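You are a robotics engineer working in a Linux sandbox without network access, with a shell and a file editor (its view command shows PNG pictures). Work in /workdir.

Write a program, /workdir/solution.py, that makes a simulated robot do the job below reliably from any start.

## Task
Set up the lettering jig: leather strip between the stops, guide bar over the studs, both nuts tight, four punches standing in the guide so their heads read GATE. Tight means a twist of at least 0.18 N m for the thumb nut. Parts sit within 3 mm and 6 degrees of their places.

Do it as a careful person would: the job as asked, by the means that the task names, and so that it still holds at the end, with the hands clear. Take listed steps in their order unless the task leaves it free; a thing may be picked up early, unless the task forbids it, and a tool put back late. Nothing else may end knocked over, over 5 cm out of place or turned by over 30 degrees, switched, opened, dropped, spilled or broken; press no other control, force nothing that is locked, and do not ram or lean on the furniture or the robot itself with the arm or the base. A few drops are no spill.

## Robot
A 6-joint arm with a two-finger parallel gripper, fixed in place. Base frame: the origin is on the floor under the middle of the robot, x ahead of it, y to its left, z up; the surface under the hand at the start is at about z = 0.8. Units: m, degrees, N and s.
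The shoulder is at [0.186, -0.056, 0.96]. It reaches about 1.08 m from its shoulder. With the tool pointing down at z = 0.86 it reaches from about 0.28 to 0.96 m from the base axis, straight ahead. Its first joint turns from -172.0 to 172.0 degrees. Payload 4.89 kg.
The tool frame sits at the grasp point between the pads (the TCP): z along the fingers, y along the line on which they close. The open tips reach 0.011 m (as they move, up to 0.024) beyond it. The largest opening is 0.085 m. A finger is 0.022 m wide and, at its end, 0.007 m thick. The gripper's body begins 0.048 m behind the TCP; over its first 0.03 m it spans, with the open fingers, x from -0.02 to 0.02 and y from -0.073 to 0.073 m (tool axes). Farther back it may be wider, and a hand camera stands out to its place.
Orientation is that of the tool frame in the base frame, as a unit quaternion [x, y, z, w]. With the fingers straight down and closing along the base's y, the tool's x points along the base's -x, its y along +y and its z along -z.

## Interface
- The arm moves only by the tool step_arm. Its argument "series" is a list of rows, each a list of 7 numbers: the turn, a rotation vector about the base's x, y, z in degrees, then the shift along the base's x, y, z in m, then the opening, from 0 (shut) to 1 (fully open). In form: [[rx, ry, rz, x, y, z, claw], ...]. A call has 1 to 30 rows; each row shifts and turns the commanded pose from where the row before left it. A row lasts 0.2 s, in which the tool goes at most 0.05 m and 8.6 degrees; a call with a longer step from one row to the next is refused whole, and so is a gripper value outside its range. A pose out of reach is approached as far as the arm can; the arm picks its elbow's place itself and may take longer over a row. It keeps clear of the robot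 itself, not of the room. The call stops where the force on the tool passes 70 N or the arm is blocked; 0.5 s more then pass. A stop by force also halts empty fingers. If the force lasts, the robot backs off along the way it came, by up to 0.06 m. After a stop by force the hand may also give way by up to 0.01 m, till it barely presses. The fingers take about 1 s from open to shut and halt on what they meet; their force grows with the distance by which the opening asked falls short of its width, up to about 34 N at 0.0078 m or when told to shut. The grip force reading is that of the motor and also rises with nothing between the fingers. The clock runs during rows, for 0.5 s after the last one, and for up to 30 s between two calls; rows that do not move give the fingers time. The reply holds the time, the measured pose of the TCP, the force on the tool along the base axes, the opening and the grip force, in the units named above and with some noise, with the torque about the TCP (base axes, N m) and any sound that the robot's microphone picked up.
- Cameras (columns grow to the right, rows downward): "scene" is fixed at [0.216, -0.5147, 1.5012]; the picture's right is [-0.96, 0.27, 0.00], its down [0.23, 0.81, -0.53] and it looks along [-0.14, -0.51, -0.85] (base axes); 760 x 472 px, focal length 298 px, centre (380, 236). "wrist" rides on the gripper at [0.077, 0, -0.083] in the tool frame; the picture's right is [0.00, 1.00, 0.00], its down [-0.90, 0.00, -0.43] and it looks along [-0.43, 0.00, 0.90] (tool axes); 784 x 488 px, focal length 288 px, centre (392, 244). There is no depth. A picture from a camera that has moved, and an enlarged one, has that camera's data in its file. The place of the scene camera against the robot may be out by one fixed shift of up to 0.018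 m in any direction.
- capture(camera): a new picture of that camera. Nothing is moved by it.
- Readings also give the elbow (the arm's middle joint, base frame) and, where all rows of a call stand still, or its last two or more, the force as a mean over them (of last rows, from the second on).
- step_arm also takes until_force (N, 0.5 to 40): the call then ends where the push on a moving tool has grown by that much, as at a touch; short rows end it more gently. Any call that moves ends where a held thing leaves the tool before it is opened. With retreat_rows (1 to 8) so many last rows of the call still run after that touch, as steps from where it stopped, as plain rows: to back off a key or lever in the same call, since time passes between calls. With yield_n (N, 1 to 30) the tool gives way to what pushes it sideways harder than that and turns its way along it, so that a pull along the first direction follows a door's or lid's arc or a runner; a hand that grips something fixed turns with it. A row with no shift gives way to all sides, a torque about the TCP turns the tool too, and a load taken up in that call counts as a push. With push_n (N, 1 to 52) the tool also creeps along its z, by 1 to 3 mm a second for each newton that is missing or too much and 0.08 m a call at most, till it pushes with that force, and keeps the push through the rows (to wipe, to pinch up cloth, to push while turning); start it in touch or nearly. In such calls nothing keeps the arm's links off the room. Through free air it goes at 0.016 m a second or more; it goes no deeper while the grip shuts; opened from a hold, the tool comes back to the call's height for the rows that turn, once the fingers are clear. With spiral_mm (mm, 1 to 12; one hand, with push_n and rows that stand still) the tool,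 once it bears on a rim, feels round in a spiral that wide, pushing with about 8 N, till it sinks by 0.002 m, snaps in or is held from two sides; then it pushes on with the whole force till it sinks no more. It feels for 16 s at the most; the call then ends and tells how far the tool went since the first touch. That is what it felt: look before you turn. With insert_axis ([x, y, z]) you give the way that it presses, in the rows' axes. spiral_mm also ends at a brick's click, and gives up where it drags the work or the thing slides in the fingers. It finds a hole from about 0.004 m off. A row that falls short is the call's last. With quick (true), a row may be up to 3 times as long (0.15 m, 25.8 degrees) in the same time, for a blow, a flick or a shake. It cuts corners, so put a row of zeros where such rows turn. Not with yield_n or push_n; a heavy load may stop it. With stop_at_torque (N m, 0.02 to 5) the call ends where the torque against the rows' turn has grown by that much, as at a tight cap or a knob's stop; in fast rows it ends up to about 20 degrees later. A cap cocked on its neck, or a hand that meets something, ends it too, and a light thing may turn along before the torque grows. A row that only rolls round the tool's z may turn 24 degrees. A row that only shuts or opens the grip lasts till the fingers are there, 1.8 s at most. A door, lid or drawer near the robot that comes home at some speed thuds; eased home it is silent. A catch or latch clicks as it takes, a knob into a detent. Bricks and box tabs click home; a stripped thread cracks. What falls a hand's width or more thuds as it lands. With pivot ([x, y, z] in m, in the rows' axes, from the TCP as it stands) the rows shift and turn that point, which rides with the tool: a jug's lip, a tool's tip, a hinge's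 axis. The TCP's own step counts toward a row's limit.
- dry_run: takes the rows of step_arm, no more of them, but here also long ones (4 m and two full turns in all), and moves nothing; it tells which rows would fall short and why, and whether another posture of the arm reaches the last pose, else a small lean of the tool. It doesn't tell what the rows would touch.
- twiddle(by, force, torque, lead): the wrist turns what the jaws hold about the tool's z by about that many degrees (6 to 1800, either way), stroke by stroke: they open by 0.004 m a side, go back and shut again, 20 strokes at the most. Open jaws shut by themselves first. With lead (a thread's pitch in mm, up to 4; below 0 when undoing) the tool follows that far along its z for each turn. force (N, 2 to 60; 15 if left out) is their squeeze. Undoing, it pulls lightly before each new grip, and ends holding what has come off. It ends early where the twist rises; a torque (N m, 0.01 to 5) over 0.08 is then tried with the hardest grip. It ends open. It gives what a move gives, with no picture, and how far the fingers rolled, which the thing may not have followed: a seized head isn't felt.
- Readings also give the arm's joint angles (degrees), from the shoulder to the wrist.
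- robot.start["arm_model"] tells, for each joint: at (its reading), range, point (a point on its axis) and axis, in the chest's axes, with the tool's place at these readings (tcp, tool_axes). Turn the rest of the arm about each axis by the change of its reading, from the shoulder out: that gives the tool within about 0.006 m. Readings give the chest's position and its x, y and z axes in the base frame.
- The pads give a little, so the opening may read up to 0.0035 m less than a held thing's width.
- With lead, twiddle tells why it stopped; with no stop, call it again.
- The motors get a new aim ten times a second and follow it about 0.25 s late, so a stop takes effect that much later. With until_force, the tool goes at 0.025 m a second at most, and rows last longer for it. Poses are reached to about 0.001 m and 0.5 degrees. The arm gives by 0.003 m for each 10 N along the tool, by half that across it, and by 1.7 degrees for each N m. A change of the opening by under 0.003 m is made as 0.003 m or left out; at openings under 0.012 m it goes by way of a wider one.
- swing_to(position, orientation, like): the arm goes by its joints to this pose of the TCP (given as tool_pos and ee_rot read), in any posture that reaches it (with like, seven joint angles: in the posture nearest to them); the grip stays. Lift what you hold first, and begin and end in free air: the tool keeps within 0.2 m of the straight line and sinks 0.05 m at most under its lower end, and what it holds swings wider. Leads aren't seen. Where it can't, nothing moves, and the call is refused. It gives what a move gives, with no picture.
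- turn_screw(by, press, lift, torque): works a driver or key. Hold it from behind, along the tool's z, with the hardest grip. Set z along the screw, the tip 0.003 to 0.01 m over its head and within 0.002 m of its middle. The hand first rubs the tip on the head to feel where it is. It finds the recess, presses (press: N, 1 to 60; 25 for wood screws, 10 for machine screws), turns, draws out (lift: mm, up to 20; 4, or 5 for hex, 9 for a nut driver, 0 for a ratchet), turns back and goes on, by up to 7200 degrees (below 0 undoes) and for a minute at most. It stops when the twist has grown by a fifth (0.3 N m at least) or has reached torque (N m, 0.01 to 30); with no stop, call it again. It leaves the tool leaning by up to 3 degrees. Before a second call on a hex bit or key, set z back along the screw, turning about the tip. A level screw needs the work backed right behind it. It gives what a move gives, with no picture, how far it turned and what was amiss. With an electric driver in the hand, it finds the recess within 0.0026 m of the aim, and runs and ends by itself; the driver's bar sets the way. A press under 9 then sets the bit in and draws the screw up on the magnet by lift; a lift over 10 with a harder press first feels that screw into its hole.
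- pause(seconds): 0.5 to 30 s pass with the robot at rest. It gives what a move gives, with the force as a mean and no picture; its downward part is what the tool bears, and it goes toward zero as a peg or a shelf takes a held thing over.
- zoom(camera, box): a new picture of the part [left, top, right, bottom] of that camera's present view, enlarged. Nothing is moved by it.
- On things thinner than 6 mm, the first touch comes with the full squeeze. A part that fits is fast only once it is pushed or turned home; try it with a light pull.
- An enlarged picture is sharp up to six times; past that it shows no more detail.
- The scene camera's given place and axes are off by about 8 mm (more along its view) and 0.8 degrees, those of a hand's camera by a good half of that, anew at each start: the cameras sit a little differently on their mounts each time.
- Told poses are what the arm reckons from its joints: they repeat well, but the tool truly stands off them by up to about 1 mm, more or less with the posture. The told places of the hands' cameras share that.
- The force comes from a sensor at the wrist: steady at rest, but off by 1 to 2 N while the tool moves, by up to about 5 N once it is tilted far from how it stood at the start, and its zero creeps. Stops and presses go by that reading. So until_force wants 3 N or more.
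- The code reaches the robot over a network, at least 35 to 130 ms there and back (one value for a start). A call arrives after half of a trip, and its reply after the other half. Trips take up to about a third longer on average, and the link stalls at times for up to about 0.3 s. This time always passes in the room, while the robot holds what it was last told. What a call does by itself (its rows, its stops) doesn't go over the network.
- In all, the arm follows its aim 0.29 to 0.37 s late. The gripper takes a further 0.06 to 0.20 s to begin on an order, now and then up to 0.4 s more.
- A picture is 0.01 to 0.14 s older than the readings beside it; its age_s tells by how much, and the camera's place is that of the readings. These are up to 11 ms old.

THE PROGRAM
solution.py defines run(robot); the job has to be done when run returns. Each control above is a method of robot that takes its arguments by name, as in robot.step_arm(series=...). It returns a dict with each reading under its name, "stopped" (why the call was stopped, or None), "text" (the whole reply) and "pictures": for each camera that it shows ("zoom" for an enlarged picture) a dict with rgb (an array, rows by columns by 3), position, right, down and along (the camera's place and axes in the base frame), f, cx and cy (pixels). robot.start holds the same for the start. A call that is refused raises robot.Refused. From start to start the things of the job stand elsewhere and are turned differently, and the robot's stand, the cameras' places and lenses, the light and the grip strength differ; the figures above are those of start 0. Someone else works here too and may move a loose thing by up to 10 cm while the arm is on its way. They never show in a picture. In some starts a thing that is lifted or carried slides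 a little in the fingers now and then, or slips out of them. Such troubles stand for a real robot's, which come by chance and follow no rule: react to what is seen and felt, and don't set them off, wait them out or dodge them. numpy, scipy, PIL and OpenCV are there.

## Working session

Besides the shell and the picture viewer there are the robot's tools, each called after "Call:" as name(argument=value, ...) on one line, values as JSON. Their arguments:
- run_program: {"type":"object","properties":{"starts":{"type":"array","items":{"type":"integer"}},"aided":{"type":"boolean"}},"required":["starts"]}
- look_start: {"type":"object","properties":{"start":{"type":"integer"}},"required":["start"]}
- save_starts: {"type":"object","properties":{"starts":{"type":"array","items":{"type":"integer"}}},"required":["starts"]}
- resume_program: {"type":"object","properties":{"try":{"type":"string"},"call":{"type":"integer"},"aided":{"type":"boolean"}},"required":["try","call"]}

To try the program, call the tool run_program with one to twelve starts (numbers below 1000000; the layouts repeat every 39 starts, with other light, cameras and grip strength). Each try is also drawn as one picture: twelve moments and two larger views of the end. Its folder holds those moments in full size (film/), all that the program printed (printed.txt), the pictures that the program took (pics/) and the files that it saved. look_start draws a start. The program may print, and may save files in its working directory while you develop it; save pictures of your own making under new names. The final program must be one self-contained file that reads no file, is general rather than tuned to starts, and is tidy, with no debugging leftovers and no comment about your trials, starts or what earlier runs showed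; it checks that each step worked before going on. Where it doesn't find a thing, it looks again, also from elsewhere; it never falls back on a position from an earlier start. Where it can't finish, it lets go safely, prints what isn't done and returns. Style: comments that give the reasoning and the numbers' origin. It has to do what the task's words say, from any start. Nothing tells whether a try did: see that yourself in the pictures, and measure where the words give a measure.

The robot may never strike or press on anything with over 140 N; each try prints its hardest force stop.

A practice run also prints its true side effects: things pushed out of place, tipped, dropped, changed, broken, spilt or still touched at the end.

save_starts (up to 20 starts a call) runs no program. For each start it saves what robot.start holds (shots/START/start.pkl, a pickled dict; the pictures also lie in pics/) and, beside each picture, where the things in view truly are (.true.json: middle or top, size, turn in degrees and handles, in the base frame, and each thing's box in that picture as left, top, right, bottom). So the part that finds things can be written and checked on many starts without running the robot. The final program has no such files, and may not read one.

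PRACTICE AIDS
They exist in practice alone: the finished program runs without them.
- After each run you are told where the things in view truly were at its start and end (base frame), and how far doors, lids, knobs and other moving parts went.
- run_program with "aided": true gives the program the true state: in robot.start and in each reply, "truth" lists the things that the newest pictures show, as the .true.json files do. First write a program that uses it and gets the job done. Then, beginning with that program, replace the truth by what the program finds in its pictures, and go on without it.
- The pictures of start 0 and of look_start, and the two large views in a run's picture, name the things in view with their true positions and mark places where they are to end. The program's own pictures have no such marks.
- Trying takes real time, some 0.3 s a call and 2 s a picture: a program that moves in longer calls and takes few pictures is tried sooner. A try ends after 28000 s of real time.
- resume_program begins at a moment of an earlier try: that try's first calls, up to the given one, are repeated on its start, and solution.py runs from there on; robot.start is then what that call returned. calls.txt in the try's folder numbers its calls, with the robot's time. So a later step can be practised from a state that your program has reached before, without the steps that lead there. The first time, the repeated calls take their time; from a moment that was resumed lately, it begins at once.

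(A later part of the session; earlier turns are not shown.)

View /workdir/v/a.png

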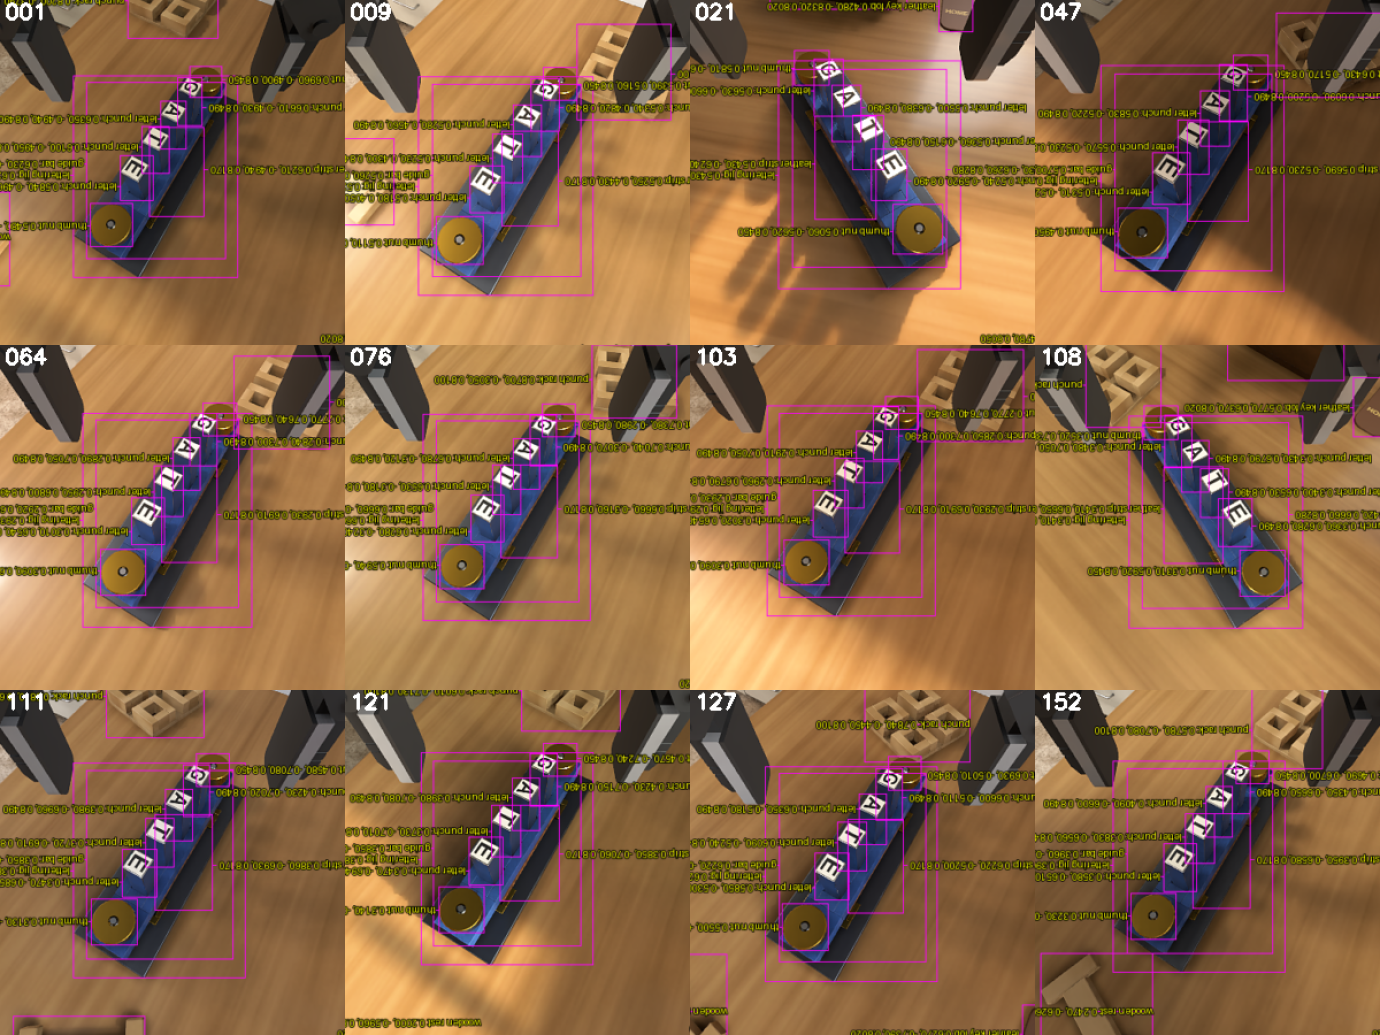

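```bash
cd /workdir && ./build.sh final && cmp solution.py final_b.py && cat src/b_parts.py
```

```text
2321 solution.py


# ---------------------------------------------------------------- the parts
# Sizes in mm, measured in enlarged pictures from several sides. A part's frame sits
# in the middle of its underside, x along its length (a punch: along the letter's line).

PLATE = (95, 32, 15)            # half length, half width, top; it stands on 3 mm feet
STOP_TOP = 18.2                 # the brass stops leave a pocket of 108 x 34
STUD_X, STUD_TOP = 74, 53
STRIP = (52.5, 15.5, 4)
BAR = (90, 15, 18)
SOCKETS, SOCKET = (-39, -13, 13, 39), 7.5   # middles and half width of the square holes
NUT_R, NUT_TOP = 14, 16                     # a knurled wheel ...
HUB_R, NUT_HUB = 7.5, 5.5                   # ... on a narrower hub
PUNCH, DIE = (7, 7, 60), 2.2    # it ends in a narrower die
RACK_FLOOR = 5                  # the punches stand this high in their rack
BAR_SEAT = PLATE[2] + STRIP[2]  # the bar clamps the strip


def line(a, b, step=3.0):
    """Points and directions (rows of six) along an edge, short of its corners."""
    a, b = np.array(a, float), np.array(b, float)
    n = max(int(np.linalg.norm(b - a) / step), 1)
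    along = 0.04 + 0.92 * (np.arange(n)[:, None] + 0.5) / n
    return np.hstack([a + (b - a) * along, np.tile(unit(b - a), (n, 1))])


def arc(centre, radius, n, first=0.0, span=360.0):
    a = np.radians(first + span * (np.arange(n) + 0.5) / n)
    out = np.column_stack([np.cos(a), np.sin(a), 0 * a])
    return np.hstack([np.array(centre) + radius * out, np.cross([0, 0, 1], out)])


def rectangle(x0, x1, y0, y1, z, step=3.0):
    corners = [(x0, y0, z), (x1, y0, z), (x1, y1, z), (x0, y1, z)]
    return np.vstack([line(corners[k], corners[(k + 1) % 4], step) for k in range(4)])


def facing(outline, eye):
    """Where the wall under a counter-clockwise outline is turned to the eye."""
    return (np.cross(outline[:, 3:], [0, 0, 1]) * (eye - outline[:, :3])).sum(1) > 0


def lowered(outline, z):
    outline = outline.copy()
    outline[:, 2] = z
    return outline


def block_edges(half_x, half_y, top, eye, step, inner=True, foot=0.0, rounding=0.0):
    """A block's outline as the eye sees it and, with `inner`, the edges within that."""
    lo, hi = np.array([-half_x, -half_y, foot], float), np.array([half_x, half_y, top], float)
    found = [np.zeros((0, 6))]
    for axis in range(3):
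        across = [k for k in range(3) if k != axis]
        for signs in itertools.product((-1, 1), repeat=2):
            out = np.zeros(3)
            out[across] = signs
            a = np.where(out > 0, hi, lo)
            faces = sum((eye[k] - a[k]) * out[k] > 0 for k in across)
            if faces == 1 or (faces == 2 and inner):
                edge = line(a, np.where(np.arange(3) == axis, hi, a), step)
                if faces == 1:      # a rounded edge shows a little inside the sharp one
                    side = unit(np.cross(edge[:, :3] - eye, edge[:, 3:]))
                    edge[:, :3] += rounding * (side * np.sign(side @ out)[:, None] - out)
                found.append(edge)
    return np.vstack(found)


def flanks(x, radius, z0, z1, eye, step=2.0):
    """The two sides of an upright cylinder at (x, 0), as the eye sees them."""
    centre = np.array([x, 0.0, 0.0])
    out = unit((eye - centre) * [1, 1, 0])
    back = min(radius / np.linalg.norm((eye - centre)[:2]), 1.0)
    side = np.cross([0, 0, 1], out) * np.sqrt(1 - back ** 2)
    feet = [centre + radius * (back * out + s * side) for s in (1, -1)]
    return np.vstack([line(p + [0, 0, z0], p + [0, 0, z1], step) for p in feet])


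def stop_outlines():
    """Top edges of the two U-shaped stops: an end bar and two short side bars each."""
    parts = []
    for s in (1, -1):
        parts.append(rectangle(*sorted((54 * s, 59 * s)), -20.5, 20.5, STOP_TOP, 2.0))
        for t in (1, -1):
            side = rectangle(*sorted((38 * s, 54 * s)), *sorted((17 * t, 20.5 * t)), STOP_TOP, 2.0)
            parts.append(side[np.abs(side[:, 0]) < 53.9])
    edges = np.vstack(parts)
    joint = (np.abs(np.abs(edges[:, 0]) - 54) < 0.1) & (np.abs(edges[:, 1]) > 16.5)
    return edges[~joint]


def strip_outline(corner=6.0):
    x, y, z = STRIP[0] - corner, STRIP[1] - corner, STRIP[2]
    parts = [line((-x, -STRIP[1], z), (x, -STRIP[1], z), 2.0),
             line((STRIP[0], -y, z), (STRIP[0], y, z), 1.0),
             line((x, STRIP[1], z), (-x, STRIP[1], z), 2.0),
             line((-STRIP[0], y, z), (-STRIP[0], -y, z), 1.0)]
    for k, (sx, sy) in enumerate(((1, 1), (-1, 1), (-1, -1), (1, -1))):
        parts.append(arc((sx * x, sy * y, z), corner, 5, 90 * k, 90))
    return np.vstack(parts)


STOPS = stop_outlines()
STRIP_TOP = strip_outline()
BAR_HOLES = np.vstack(
    [rectangle(x - SOCKET, x + SOCKET, -SOCKET, SOCKET, BAR[2], 2.0) for x in SOCKETS]
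    + [arc((x, 0, BAR[2]), 3.8, 20) for x in (-STUD_X, STUD_X)])
NUT_BORE = arc((0, 0, NUT_TOP), 3.3, 32)
NUT_RIM = arc((0, 0, NUT_TOP - 0.4), NUT_R - 0.2, 64)
HUB_RIM = arc((0, 0, 0.2), HUB_R - 0.2, 32)
LABEL = rectangle(-6.4, 6.4, -6.4, 6.4, PUNCH[2], 1.0)     # white, on the punch's head


def jig_edges(eye):
    # Brass mirrors the dark plate, so only the stops' far edges are sure to show.
    return np.vstack(
        [block_edges(*PLATE, eye, 3.0, inner=False, foot=3, rounding=1.0),
         STOPS[~facing(STOPS, eye)]]
        + [flanks(x, 3.0, PLATE[2] + 3, STUD_TOP - 2, eye) for x in (-STUD_X, STUD_X)])


def strip_edges(eye):
    near = facing(STRIP_TOP, eye) == (eye[2] > 0)
    return np.vstack([STRIP_TOP[~near], lowered(STRIP_TOP[near], 0)])


def strip_top_edges(eye):
    return STRIP_TOP


def bar_edges(eye):
    holes = lowered(BAR_HOLES, BAR[2] * (eye[2] > 0))
    return np.vstack([block_edges(*BAR, eye, 3.0)] + [holes] * int(abs(unit(eye)[2]) > 0.2))


def nut_edges(eye):
    near = facing(NUT_RIM, eye)
    sides = flanks(0, NUT_R, NUT_HUB, NUT_TOP, eye)
    if eye[2] > NUT_TOP / 2:
        return np.vstack([sides, NUT_BORE, NUT_RIM[~near], lowered(NUT_RIM[near], NUT_HUB)])
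    return np.vstack([sides, lowered(NUT_BORE, 0), HUB_RIM, NUT_RIM[near],
                      lowered(NUT_RIM[~near], NUT_HUB)])


def label_edges(eye):
    return LABEL


def punch_edges(eye):
    return block_edges(*PUNCH, eye, 1.2, foot=DIE, rounding=0.3)


# ---------------------------------------------------------------- fitting edges

Fit = namedtuple("Fit", "pose support seen")
ON_DESK = (0, 0, 5, 10, 10, 0)      # freedom of a pose: degrees about, mm along x, y, z
ANYHOW = (8, 8, 8, 4, 4, 4)


def contrast(step):
    """A change of hue counts more than one of brightness: shadows and grain have little."""
    return np.linalg.norm(step + 1.5 * (step - step.mean(-1, keepdims=True)), axis=-1)


def in_picture(view, T, edges):
    """Pixel, direction and normal of a model's edge points at pose T."""
    pixel = view.project(carry(T, edges[:, :3] * MM))
    along = unit(view.project(carry(T, (edges[:, :3] + 0.1 * edges[:, 3:]) * MM)) - pixel + 1e-12)
    return pixel, along, along[:, ::-1] * [-1, 1]


def trace(view, T, model, reach):
    """Looks for the model's edges within `reach` mm of where pose T puts them.

    Gives the model's points that are in sight, the edge found for each (a pixel and a
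    normal) and whether there was one.
    """
    edges = model(carry(inv(T), view.eye) / MM)
    edges = edges[view.sees(carry(T, edges[:, :3] * MM))]
    local = edges[:, :3] * MM
    if not len(local):
        return local, np.zeros((0, 2)), np.zeros((0, 2)), np.zeros(0, bool)
    pixel, along, normal = in_picture(view, T, edges)
    span = max(reach * MM / view.pixel_size(carry(T, local.mean(0))), 1.5)
    offsets = np.arange(-np.ceil(span) - 1, np.ceil(span) + 1.1, 0.5)
    across = pixel[:, None] + normal[:, None] * offsets[None, :, None]
    profile = np.mean([view.sample(across + k * along[:, None]) for k in (-2, 0, 2)], 0)
    slope = contrast(profile[:, 2:] - profile[:, :-2])
    before, here, after = slope[:, :-2], slope[:, 1:-1], slope[:, 2:]
    offsets = offsets[2:-2]
    merit = np.sqrt(here) * np.exp(-0.5 * (offsets / span) ** 2)
    merit *= (here >= before) & (here > after) & (here > 4.0)
    best = np.arange(len(local)), merit.argmax(1)
    bend = np.minimum(before[best] - 2 * here[best] + after[best], -1e-6)
    offset = offsets[best[1]] + np.clip(0.25 * (before[best] - after[best]) / bend, -0.3, 0.3)
    return local, pixel + normal * offset[:, None], normal, merit[best] > 0


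def solve(residuals, start, freedom, scale):
    """Robust least squares; `freedom` is how far each value may stray from zero."""
    x, freedom = np.array(start, float), np.array(freedom, float)
    free = np.flatnonzero(freedom)
    for _ in range(4):
        r = residuals(x) / scale
        slopes = np.column_stack(
            [(residuals(x + 0.01 * (np.arange(len(x)) == k)) / scale - r) / 0.01 for k in free])
        # Neighbouring points of an edge err alike: ten count as one against `freedom`.
        weighted = slopes.T * (0.1 / (1 + r ** 2))
        prior = 1 / freedom[free] ** 2
        x[free] -= np.linalg.solve(weighted @ slopes + np.diag(prior),
                                   weighted @ r + prior * x[free])
    return x


def misfit(view, T, traced):
    """Distances (mm) between the model's points at pose T and the edges found for them."""
    local, pixel, normal, found = traced
    if not found.any():
        return np.zeros(0)
    world = carry(T, local[found])
    depth = np.linalg.norm(world - view.eye, axis=1)
    return ((view.project(world) - pixel[found]) * normal[found]).sum(1) * depth / view.f / MM


def support(views, model, T):
    """How clearly (0 to 1) the model's edges show at pose T, and how many points are in sight.

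    Edges along the part and across it count half each: wood grain runs only one way.
    """
    marks, ways = [], []
    for view in views:
        edges = model(carry(inv(T), view.eye) / MM)
        edges = edges[view.sees(carry(T, edges[:, :3] * MM))]
        if not len(edges):
            continue
        pixel, along, normal = in_picture(view, T, edges)
        near = max(0.5 * MM / view.pixel_size(T[:3, 3]), 1.0)
        spots = pixel[:, None] + normal[:, None] * np.linspace(-near, near, 5)[None, :, None]
        over, on = (contrast(view.sample(spots + d[:, None]) - view.sample(spots - d[:, None])) ** 2
                    for d in (1.5 * normal, 1.5 * along))
        # A step of 12 grey levels counts half.
        marks += list(((over - on) / (over + on + 12.0 ** 2)).max(1))
        ways += list(np.abs(edges[:, 3:]) > 0.7)
    if len(marks) < 16:
        return 0.0, 0
    marks, lengthwise = np.array(marks), max(np.transpose(ways), key=sum)
    halves = [marks[half].mean() for half in (lengthwise, ~lengthwise) if half.sum() >= 8]
    return float(np.mean(halves)), len(marks)


def refine(views, model, guess, freedom=ON_DESK, reaches=(3, 2, 1.2, 0.7, 0.5)):
    """Moves the guessed pose until the model's edges lie on those in the views.

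    Gives that pose with its support.
    """
    x = np.zeros(6)
    for reach in reaches:
        traces = [trace(v, guess @ nudge(x), model, reach) for v in views]
        if sum(t[3].sum() for t in traces) < 8:
            return Fit(guess, 0.0, 0)
        x = solve(lambda x: np.hstack([misfit(v, guess @ nudge(x), t)
                                       for v, t in zip(views, traces)]),
                  x, freedom, reach / 3)
    T = guess @ nudge(x)
    return Fit(T, *support(views, model, T))


def best_fit(views, model, starts, freedom=ANYHOW):
    return max((refine(views, model, T, freedom) for T in starts), key=lambda fit: fit.support)


def edge_directions(rgb, half):
    """Edge strength (0 to 1) times doubled direction; `half` grey levels a pixel count half."""
    rgb = rgb + 1.5 * (rgb - rgb.mean(2, keepdims=True))
    gx, gy = (cv2.Sobel(rgb, cv2.CV_32F, *d, scale=1 / 8) for d in ((1, 0), (0, 1)))
    xx, yy, xy = (gx * gx).sum(2), (gy * gy).sum(2), (gx * gy).sum(2)
    return np.dstack([xx - yy, 2 * xy]) / (xx + yy + half ** 2)[..., None]


def edge_field(view, centre, z, half, cell):
    """The edge directions in the picture laid flat on the level z."""
    steps = np.arange(-int(half / cell), int(half / cell) + 1) * cell
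    x, y = np.meshgrid(centre[0] + steps, centre[1] + steps)
    pixels = view.project(np.dstack([x, y, np.full_like(x, z)]))
    shrink = cell / view.pixel_size(np.array([centre[0], centre[1], z]))
    source = cv2.GaussianBlur(view.rgb, (0, 0), max(0.5 * shrink, 0.5))
    plan = cv2.remap(source, np.clip(pixels, -9, 9999).astype(np.float32), None,
                     cv2.INTER_LINEAR, borderMode=cv2.BORDER_REPLICATE)
    return (edge_directions(plan, 8.0) * view.inside(pixels)[..., None]).astype(np.float32), steps


def candidates(view, outline, base, centre, radius, yaws, cell, count=1):
    """The best places within `radius` of `centre` for a level outline, as (score, pose).

    `base` is the height of the part's underside. Turns are tried one by one, shifts all
    at once by correlation with the picture's edge directions.
    """
    extent = np.linalg.norm(outline[:, :2], axis=1).max() * MM
    rim = int(extent / cell) + 2
    field, steps = edge_field(view, centre, base + outline[:, 2].mean() * MM,
                              radius + (rim + 1) * cell, cell)
    steps = steps[rim:-rim]
    best = np.full((len(steps), len(steps)), -1.0, np.float32)
    best_yaw = np.zeros_like(best)
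    for yaw in yaws:
        cells = np.rint(carry(turn(rz=yaw), outline[:, :3]) * MM / cell).astype(int) + rim
        doubled = 2 * (np.arctan2(outline[:, 4], outline[:, 3]) + np.radians(yaw + 90))
        pattern = np.zeros((2 * rim + 1, 2 * rim + 1, 2), np.float32)
        np.add.at(pattern, (cells[:, 1], cells[:, 0]),
                  np.column_stack([np.cos(doubled), np.sin(doubled)]) / len(outline))
        score = cv2.matchTemplate(field, pattern, cv2.TM_CCORR)
        best_yaw[score > best] = yaw
        best = np.maximum(best, score)
    found = []
    for _ in range(count):
        row, column = np.unravel_index(best.argmax(), best.shape)
        at = (centre[0] + steps[column], centre[1] + steps[row], base)
        found.append((float(best[row, column]), flat(at, best_yaw[row, column])))
        cv2.circle(best, (int(column), int(row)), int(min(extent, 0.02) / cell), -1.0, -1)
    return found


def fit_mount(views, model, singles):
    """The camera's error on its mount, from views of one standing part from all sides.

    `singles` holds the part's pose as each view alone has it. Gives the error, the part's
    pose and the median misfit (mm).
    """
    x, guess = np.zeros(12), flat((*singles[0][:2, 3], DESK), yaw_of(singles[0]))

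    def apply(x):
        for view in views:
            view.camera = view.told @ nudge(x[:6])
        return guess @ nudge(x[6:])

    def residuals(x):
        T = apply(x)
        return np.hstack([misfit(v, T, t) for v, t in zip(views, traces)])

    traces = [trace(view, single, model, 0.7) for view, single in zip(views, singles)]
    freedom = (1.5, 1.5, 1.5, 8, 8, 8) + ON_DESK
    for scale in (5, 1, 0.3):
        x = solve(residuals, x, freedom, scale)
    for reach in (1.0, 0.7):
        T = apply(x)
        traces = [trace(v, T, model, reach) for v in views]
        x = solve(residuals, x, freedom, reach / 3)
    return nudge(x[:6]), apply(x), float(np.median(np.abs(residuals(x))))
```

```bash
cd /workdir && cat src/c_find.py; grep -n "truth\|open(\|pickle\|import " solution.py
```

```text
# ---------------------------------------------------------------- recognising parts

def is_grey(colours):
    rgb = np.median(colours, 0)
    return np.ptp(rgb) < 0.25 * rgb.max() + 5


def is_blue(colours):
    return blueness(np.median(colours, 0)) > 0.1


def is_leather(colours):
    """Plain tan: unlike the red fob's, its green stands well over its blue."""
    red, green, blue = np.median(colours, 0)
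    plain = np.median(np.abs(np.diff(np.log(colours[:, 1] + 5)))) < 0.06
    return plain and blue < 0.75 * red and 0 <= red - green < 3.2 * (green - blue)


def is_metal(colours):
    """Brass and steel mirror the room, so they may be anything but blue."""
    return blueness(np.median(colours, 0)) < 0.08


def is_white(colours):
    rgb = np.median(colours, 0)
    return np.ptp(rgb) < 0.35 * rgb.max() and rgb.max() > 60


class Shape:
    """A kind of part.

    outline: its top edges as it stands upright; edges: those that an eye sees then, and
    body: those it sees in any pose; boxes: its bulk; face, hue: where to read its colour,
    and the test for that; period: the turn after which it looks the same (0: round);
    levels: likely heights of its underside over the desk (mm); sway: how far it may be
    expected to tilt about its x and y (degrees); toppled: its other ways of resting on
    the desk, each a quarter turn further from upright.
    """

    def __init__(self, outline, edges, boxes, face, hue, period, levels, sway,
                 body=None, toppled=()):
        self.outline, self.edges, self.body, self.boxes = outline, edges, body or edges, boxes
        self.face, self.hue = face[:, :3] * MM, hue
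        self.period, self.levels = period, DESK + np.array(levels) * MM
        self.freedom = (*sway, 5, 10, 10, 8)
        self.rests = [np.eye(4), *toppled]
        self.top = np.array([0, 0, outline[:, 2].mean() * MM])
        self.middle = corners(boxes[:1]).mean(0)
        self.flip = about(self.middle, turn(rx=180))
        self.radius = np.linalg.norm(outline[:, :2], axis=1).max() * MM
        # One for each pair of opposite faces.
        self.normals = np.array([(0, 0, 1), *map(heading, range(0, 180, 90 if period else 15))])

    def coloured(self, view, T):
        colours = view.colours(carry(T, self.face))
        return len(colours) > 0.2 * len(self.face) and self.hue(colours)

    def yaws(self, cell, around=None):
        """Turns to try, so close that no edge moves by more than about a cell."""
        if not self.period:
            return [0.0 if around is None else around]
        step = min(np.degrees(1.3 * cell / self.radius), 6.0)
        if around is None:
            return np.arange(0, self.period, step)
        return around + step * np.arange(-int(9 / step), int(9 / step) + 1)


def block(half_x, half_y, top, foot=0):
    return box((-half_x, -half_y, foot), (half_x, half_y, top))


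A_JIG = Shape(np.vstack([rectangle(-PLATE[0], PLATE[0], -PLATE[1], PLATE[1], PLATE[2]), STOPS]),
              jig_edges, [block(*PLATE)] + [box((x - 3, -3, 0), (x + 3, 3, STUD_TOP))
                                            for x in (-STUD_X, STUD_X)],
              rectangle(-85, 85, -27, 27, PLATE[2]), is_grey, 180, [0], (0, 0))
A_STRIP = Shape(STRIP_TOP, strip_edges, [block(*STRIP)],
                rectangle(-42, 42, -8, 8, STRIP[2]), is_leather, 180, [10, 0, 18], (1, 5))
A_BAR = Shape(np.vstack([rectangle(-BAR[0], BAR[0], -BAR[1], BAR[1], BAR[2]), BAR_HOLES]),
              bar_edges, [block(*BAR)],
              rectangle(-85, 85, -11, 11, BAR[2]), is_blue, 180, [0, 10, 19, 35], (5, 5))
A_NUT = Shape(np.vstack([NUT_BORE, NUT_RIM]), nut_edges,
              [block(NUT_R, NUT_R * 0.42, NUT_TOP)._replace(pose=turn(rz=a))
               for a in (0, 45, 90, 135)],
              arc((0, 0, NUT_TOP), 9, 12), is_metal, 0, [0], (2, 2),
              toppled=[shift(-(NUT_HUB + NUT_TOP) / 2 * MM, 0, (NUT_R - 1) * MM) @ turn(ry=90),
                       shift(z=NUT_TOP * MM) @ turn(ry=180)])
# Steel mirrors the desk, so a standing punch is known by its label alone.
A_PUNCH = Shape(LABEL, label_edges, [block(*PUNCH, foot=DIE), block(6, 6, DIE)],
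                rectangle(-5.7, 5.7, -5.7, 5.7, PUNCH[2], 2), is_white, 90, [RACK_FLOOR], (0, 0),
                body=punch_edges,
                toppled=[shift(-PUNCH[2] / 2 * MM, 0, PUNCH[0] * MM) @ turn(ry=90)])

WORD = "GATE"
NUTS = ("first nut", "second nut")
SHAPES = {"jig": A_JIG, "strip": A_STRIP, "bar": A_BAR,
          **dict.fromkeys(NUTS, A_NUT), **dict.fromkeys(WORD, A_PUNCH)}

Seen = namedtuple("Seen", "shape pose")


def bulk(seen):
    return placed(seen.pose, seen.shape.boxes)


def solid(seen):
    """Points all through a part, 2 mm apart; a nut's boxes are cut to its wheel and hub."""
    points = filled(seen.shape.boxes, 0.002)
    if seen.shape is A_NUT:
        x, y, z = points.T / MM
        points = points[np.hypot(x, y) < np.where(z > NUT_HUB, NUT_R, HUB_R)]
    return carry(seen.pose, points)


def top_of(seen):
    return carry(seen.pose, seen.shape.top)


def middle_of(seen):
    return carry(seen.pose, seen.shape.middle)


def normals_of(seen):
    return seen.shape.normals @ seen.pose[:3, :3].T


def on_desk(seen):
    return lowest(bulk(seen)) < DESK + 0.003


def upright(seen):
    """A punch may lean by some 15 degrees in the rack's wide holes."""
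    return tilt_of(seen.pose) < 20


def guesses(view, shape, point, radius, cell, levels, yaw=None, count=1):
    """Places near the line of sight to `point` where outline and colour suit the shape."""
    found = []
    for level in levels:
        centre = view.onto(view.project(point), level + shape.top[2])
        found += candidates(view, shape.outline, level, centre, radius,
                            shape.yaws(cell, yaw), cell, count)
    kept = []
    for score, T in sorted(found, key=lambda guess: -guess[0]):
        # Of the same thing, guessed at several levels, the best guess is enough.
        pixel = view.project(carry(T, shape.top))
        again = any(np.linalg.norm(view.project(carry(K, shape.top)) - pixel)
                    * view.pixel_size(T[:3, 3]) < 0.5 * shape.radius for _, K in kept)
        if not again and shape.coloured(view, T):
            kept.append((score, T))
    return kept


def crossing(eyes, points):
    """The point nearest to the lines from the eyes through the points."""
    across = [np.eye(3) - np.outer(d, d) for d in unit(np.array(points) - eyes)]
    return np.linalg.solve(sum(across), sum(a @ eye for a, eye in zip(across, eyes)))


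def right_way_up(views, shape, T):
    """The part at pose T; a nut's outline is much the same upside down, but its hub shows."""
    if (shape is A_NUT and T[2, 2] > 0.5
            and support(views, lambda _: HUB_RIM, T @ shape.flip)[0] > 0.4):
        T = refine(views, nut_edges, T @ shape.flip, shape.freedom).pose
    return Seen(shape, T)


def is_clear(views, shape, fit):
    """Whether the edges bear a fit out. Parts that are there reach 0.85 to 1, wood grain and
    print stay under 0.7. The edges of steel are fainter, and those of the strip on the shaded
    desk may be fainter still; but it is redder than the wood all round."""
    if shape is A_STRIP and 0.55 < fit.support <= 0.72:
        outward, redder = 1.5 * np.cross(STRIP_TOP[:, 3:], [0, 0, 1]), []
        within, without = (carry(fit.pose, (STRIP_TOP[:, :3] + s * outward) * MM) for s in (-1, 2))
        for view in views:
            ratio = np.divide(*(view.sample(view.project(rim)) + 8 for rim in (within, without)))
            redder += list((ratio[:, 0] > 1.04 * ratio[:, 1])[view.sees(within)])
        return np.mean(redder) > 0.85
    return fit.support > (0.68 if shape is A_PUNCH and len(views) > 2 else 0.72)


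def measure(views, near, radius=0.02):
    """An upright part's pose from one or two views, given roughly where it is; None if it
    is not there."""
    shape, yaw = near.shape, yaw_of(near.pose)
    found = [guesses(view, shape, top_of(near), radius, min(shape.radius / 16, 0.001),
                     [near.pose[2, 3]], yaw) for view in views]
    starts = [near.pose]
    if all(found):
        tops = [carry(f[0][1], shape.top) for f in found]
        top = crossing([v.eye for v in views], tops) if len(views) > 1 else tops[0]
        starts.append(flat(top - shape.top,
                           np.mean([wrap(yaw_of(f[0][1]) - yaw) for f in found]) + yaw))
    freedom = shape.freedom
    if len(views) == 1:         # only a long part's size tells its distance
        freedom = ON_DESK if shape.radius < 0.04 else (*freedom[:5], 5)
    fit = best_fit(views, shape.edges, starts, freedom)
    if shape is A_STRIP and len(views) > 1:     # it may lean sideways on something
        leaning = best_fit(views, shape.edges, [fit.pose @ turn(rx=a) for a in (-25, 25)])
        fit = leaning if leaning.support > fit.support + 0.05 else fit
    # Nothing lies under the desk; but the bar may seem to until the camera is calibrated on it.
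    there = (is_clear(views, shape, fit) and (shape is A_BAR or fit.pose[2, 3] > DESK - 0.012)
             and any(shape.coloured(view, fit.pose) for view in views))
    return right_way_up(views, shape, fit.pose) if there else None


def bare_desk(views, sample):
    """Map of the bare desk: no view shows an edge there, it has the hue of the `sample`
    area, and it hangs together with that area, which the floor does not.
    Also a map of where nothing stands higher than a punch, as a view shows wood past it."""
    hues, seen, edges = [], [], []
    for view in views:
        pixels = view.project(PLAN)
        light = np.log(view.sample(pixels) + 15)
        hues.append(cv2.blur(light - light.mean(2, keepdims=True), (3, 3)))
        shown = view.inside(pixels)
        shown[shown] = view.sees(PLAN[shown])
        seen.append(room_in(shown) > 0.012)
        # Grain and soft shadows change brightness by under 25 % a cell, and hue by 16 %.
        steps = cv2.morphologyEx(light.mean(2), cv2.MORPH_GRADIENT, np.ones((3, 3)))
        edges.append(seen[-1] & (steps > 0.25))
    hues, seen, edges = np.array(hues), np.array(seen), np.array(edges)
    wood = seen & (np.linalg.norm(hues - np.median(hues[seen & sample], 0), axis=3) < 0.16)
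    bare = wood.any(0) & ~edges.any(0)
    overlooked = [room_in(plain)[cells_of(view.onto(view.project(PLAN + [0, 0, z]), DESK))] > 0.01
                  for view, plain in zip(views, wood & ~edges) for z in np.linspace(0, 0.07, 4)]
    _, patches = cv2.connectedComponents((room_in(bare) > 2.2 * CELL).astype(np.uint8))
    joined = np.isin(patches, patches[sample & (patches > 0)])
    return (widened(joined.astype(np.uint8), 2) > 0,
            cv2.medianBlur(np.any(overlooked, 0).astype(np.uint8), 11) > 0)


def blue_spots(view):
    """Middles of the blue patches that have about the guide bar's size, the bluest first."""
    blue = blueness(view.smooth)
    mask = cv2.morphologyEx((blue > 0.2).astype(np.uint8), cv2.MORPH_CLOSE, np.ones((3, 3)))
    count, labels = cv2.connectedComponents(mask)
    spots = []
    for k in range(1, count):
        points = view.onto(np.argwhere(labels == k)[:, ::-1], DESK + 0.012)
        centre, sides, _ = cv2.minAreaRect(points[:, :2].astype(np.float32))
        # Seen at a slant, its 18 mm of height add to its width.
        if 0.12 < max(sides) < 0.23 and 0.02 < min(sides) < 0.08 and 0.3 < np.hypot(*centre) < 1.1:
            spots.append((-np.median(blue[labels == k]), *centre))
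    return [np.array([x, y, DESK]) for _, x, y in sorted(spots)]


# ---------------------------------------------------------------- reading letters

# Middle lines of the letters' strokes, mm from the label's middle.
STROKES = {
    "G": [[(3.5, 2.9), (1.8, 4.1), (-0.5, 4.2), (-2.7, 3.1), (-3.9, 1), (-3.9, -1), (-2.7, -3.1),
           (-0.5, -4.2), (1.8, -4.1), (3.7, -3.2), (3.7, -0.7), (0.9, -0.7)]],
    "A": [[(-3.9, -4.4), (0, 4.4), (3.9, -4.4)], [(-2.6, -2), (2.6, -2)]],
    "T": [[(-3.6, 4.2), (3.6, 4.2)], [(0, 4.2), (0, -4.4)]],
    "E": [[(3.3, 4.2), (-2.7, 4.2), (-2.7, -4.2), (3.3, -4.2)], [(-2.7, 0.2), (3.0, 0.2)]],
}


def glyph(letter):
    """The letter at four pixels to the millimetre, 11.5 mm square."""
    image = np.full((47, 47), 255, np.uint8)
    for stroke in STROKES[letter]:
        cv2.polylines(image, [np.rint(np.array(stroke) * 4 + 23).astype(np.int32)], False, 0, 6)
    return cv2.GaussianBlur(image.astype(np.float32), (0, 0), 1.5)


def read_letter(view, T):
    """The letter on the head of a punch at pose T (None if there is none), and that pose
    turned so that its x runs along the letter's line."""
    x, y = np.meshgrid(*[np.linspace(-7.25, 7.25, 59)] * 2)     # T may be 1.5 mm off
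    label = np.dstack([x, y, np.full_like(x, PUNCH[2])]) * MM
    scores = []
    for spin in (0, 90, 180, 270):
        image = view.sample(view.project(carry(T @ turn(rz=spin), label))).mean(2)
        image = cv2.GaussianBlur(image, (0, 0), 1.5) + 5
        image /= cv2.morphologyEx(image, cv2.MORPH_CLOSE, np.ones((15, 15)))    # evens out shade
        scores += [(cv2.matchTemplate(image, glyph(letter), cv2.TM_CCOEFF_NORMED).max(),
                    letter, spin) for letter in WORD]
    score, letter, spin = max(scores)
    # The right letter correlates by about 0.9, a wrong one by about 0.6.
    return (letter if score > 0.75 else None), T @ turn(rz=spin)


# ---------------------------------------------------------------- parts that have fallen

DIRECTIONS = 12                 # edges are sorted into so many


def edge_maps(view, pixel_size, reaches, masked):
    """For each direction, how well an edge that runs so is borne out at each pixel: by
    edges within `reaches` mm, beyond what grain and clutter give anywhere around."""
    free = np.pad(np.ones(view.size[::-1] - 2, np.float32), 1)
    for b in masked:
        outline = view.project(corners([b], MM)).clip(-5000, 5000).astype(np.int32)
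        cv2.fillConvexPoly(free, cv2.convexHull(outline), 0)
    field, maps = edge_directions(view.smooth, 4.0), []
    for doubled in np.arange(DIRECTIONS) * 360 / DIRECTIONS:
        sharp = (np.maximum(field @ -heading(doubled)[:2], 0) ** 2 * free).astype(np.float32)
        near = np.mean([widened(sharp, int(reach * MM / pixel_size)) for reach in reaches], 0)
        maps.append((near - 0.7 * cv2.blur(near, (int(0.03 / pixel_size),) * 2)) * free)
    return np.array(maps)


class Scatter:
    """Finds a part that may lie in any way: poses are strewn over the desk and the things
    on it, and those whose edges show best in all views climb to where they show better."""

    def __init__(self, views, shape):
        self.views, self.shape = views, shape
        self.random = np.random.default_rng(0)
        # Forty of the part's edge points, from its middle, for each of 400 lines of sight.
        self.sights = unit(self.random.normal(size=(400, 3)))
        models = [shape.body(shape.middle / MM + 300 * sight) for sight in self.sights]
        edges = np.array([m[np.linspace(0, len(m) - 1, 40).astype(int)] for m in models])
        self.points, self.ways = edges[..., :3] * MM - shape.middle, edges[..., 3:]

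    def merit(self, turns, places, maps):
        total = 0
        for view, edge_map in zip(self.views, maps):
            axes = view.camera[:3, :3]
            rows, middles = turns.transpose(0, 2, 1) @ axes, (places - view.eye) @ axes
            sight = (self.sights @ (rows @ -middles[..., None])[..., 0].T).argmax(0)
            points, ways = self.points[sight] @ rows + middles[:, None], self.ways[sight] @ rows
            rays = points[..., :2] / points[..., 2:]
            ways = ways[..., :2] - rays * ways[..., 2:]
            way = np.rint(np.arctan2(ways[..., 1], ways[..., 0]) * DIRECTIONS / np.pi).astype(int)
            pixels = np.rint(rays * view.f + view.centre).astype(int).clip(0, view.size - 1)
            total = total + edge_map[way % DIRECTIONS, pixels[..., 1], pixels[..., 0]].mean(1)
        return total

    def strewn(self, centre, radius, heights, count):
        """Poses at rest or leaning, let down until they touch what is under them."""
        random, shape = self.random, self.shape
        rests = random.choice(2 * shape.rests + [turn(rx=90)], count)[:, :3, :3]
        leans = random.normal(size=(count, 3)) * random.choice([0, 0.2, 0.45], (count, 1))
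        spins = np.outer(random.uniform(0, 2 * np.pi, count), [0, 0, 1])
        turns = (Rotation.from_rotvec(spins) * Rotation.from_rotvec(leans)).as_matrix() @ rests
        places = centre + random.uniform(-radius, radius, (count, 3)) * [1, 1, 0]
        body = filled(shape.boxes[:1], max(0.012, shape.radius / 5)) - shape.middle
        points = body @ turns.transpose(0, 2, 1) + places[:, None]
        # It may also lie on something unknown, or be sunk in a hole.
        places[:, 2] += ((heights[cells_of(points)] - points[..., 2]).max(1)
                         + random.choice([0, 0, 0.006, -0.006], count))
        return turns, places

    def find(self, centre, radius, obstacles, twins):
        """The likeliest poses near `centre`, clear of the known `twins` of the part."""
        turns, places = self.strewn(centre, radius, relief(obstacles), 80000)
        size = np.mean([view.pixel_size(centre) for view in self.views])
        extent = np.linalg.norm(self.points, axis=2).max()
        for reaches, rounds in (((1.5, 3, 5), ((2000, 3), (1000, 2), (500, 1.5))),
                                ((0.5, 1, 2), ((300, 1), (200, 0.7), (100, 0.5)))):
            maps = [edge_maps(view, size, reaches, twins) for view in self.views]
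            merits = np.hstack([self.merit(turns[k:k + 4000], places[k:k + 4000], maps)
                                for k in range(0, len(places), 4000)])
            for count, stride in rounds:        # so many of the best take steps of so many mm
                best = np.argsort(-merits)[:count]
                turns, places, merits = turns[best], places[best], merits[best]
                for _ in range(12):
                    sway, slide = self.random.normal(size=(2, count, 3)) * stride * MM
                    tried = (Rotation.from_rotvec(sway / extent).as_matrix() @ turns,
                             places + 0.7 * slide)
                    merit = self.merit(*tried, maps)
                    up = merit > merits
                    turns[up], places[up], merits[up] = tried[0][up], tried[1][up], merit[up]
        kept = []
        for k in np.argsort(-merits):
            if all(np.linalg.norm(places[k] - places[j]) > 0.004
                   or turns[k, :, 2] @ turns[j, :, 2] < 0.97 for j in kept):
                kept.append(k)
        return [pose(places[k], turns[k]) @ pose(-self.shape.middle) for k in kept[:10]]


def measure_fallen(views, shape, T):
    """The support for a part that lies about in pose T, and its pose; None if it is not there."""
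    if T[2, 2] < 0 and shape is not A_NUT:      # the others' edges are alike either way up
        T = T @ shape.flip
    fit = refine(views, shape.body, T, ANYHOW, (2, 1.2, 0.7, 0.5))
    seen = right_way_up(views, shape, fit.pose)
    whole = sum(len(shape.body(carry(inv(fit.pose), view.eye) / MM)) for view in views)
    # The edges of steel are faint; but from above, a punch that lies mirrors nothing coloured.
    if shape is A_PUNCH:
        axis = carry(fit.pose, line((0, 0, 5), (0, 0, PUNCH[2] - 5))[:, :3] * MM)
        coloured = upright(seen) or any(len(c) and is_grey(c)
                                        for c in (view.colours(axis) for view in views))
    else:
        coloured = any(shape.coloured(view, fit.pose) for view in views)
    there = (is_clear(views, shape, fit) and fit.seen > 0.45 * whole
             and coloured and middle_of(seen)[2] > DESK - 0.002)
    return (fit.support, seen) if there else None
10:import copy
11:import itertools
12:import re
13:from collections import Counter, namedtuple
14:from contextlib import suppress
16:import cv2
17:import numpy as np
18:from scipy.spatial.transform import Rotation
```

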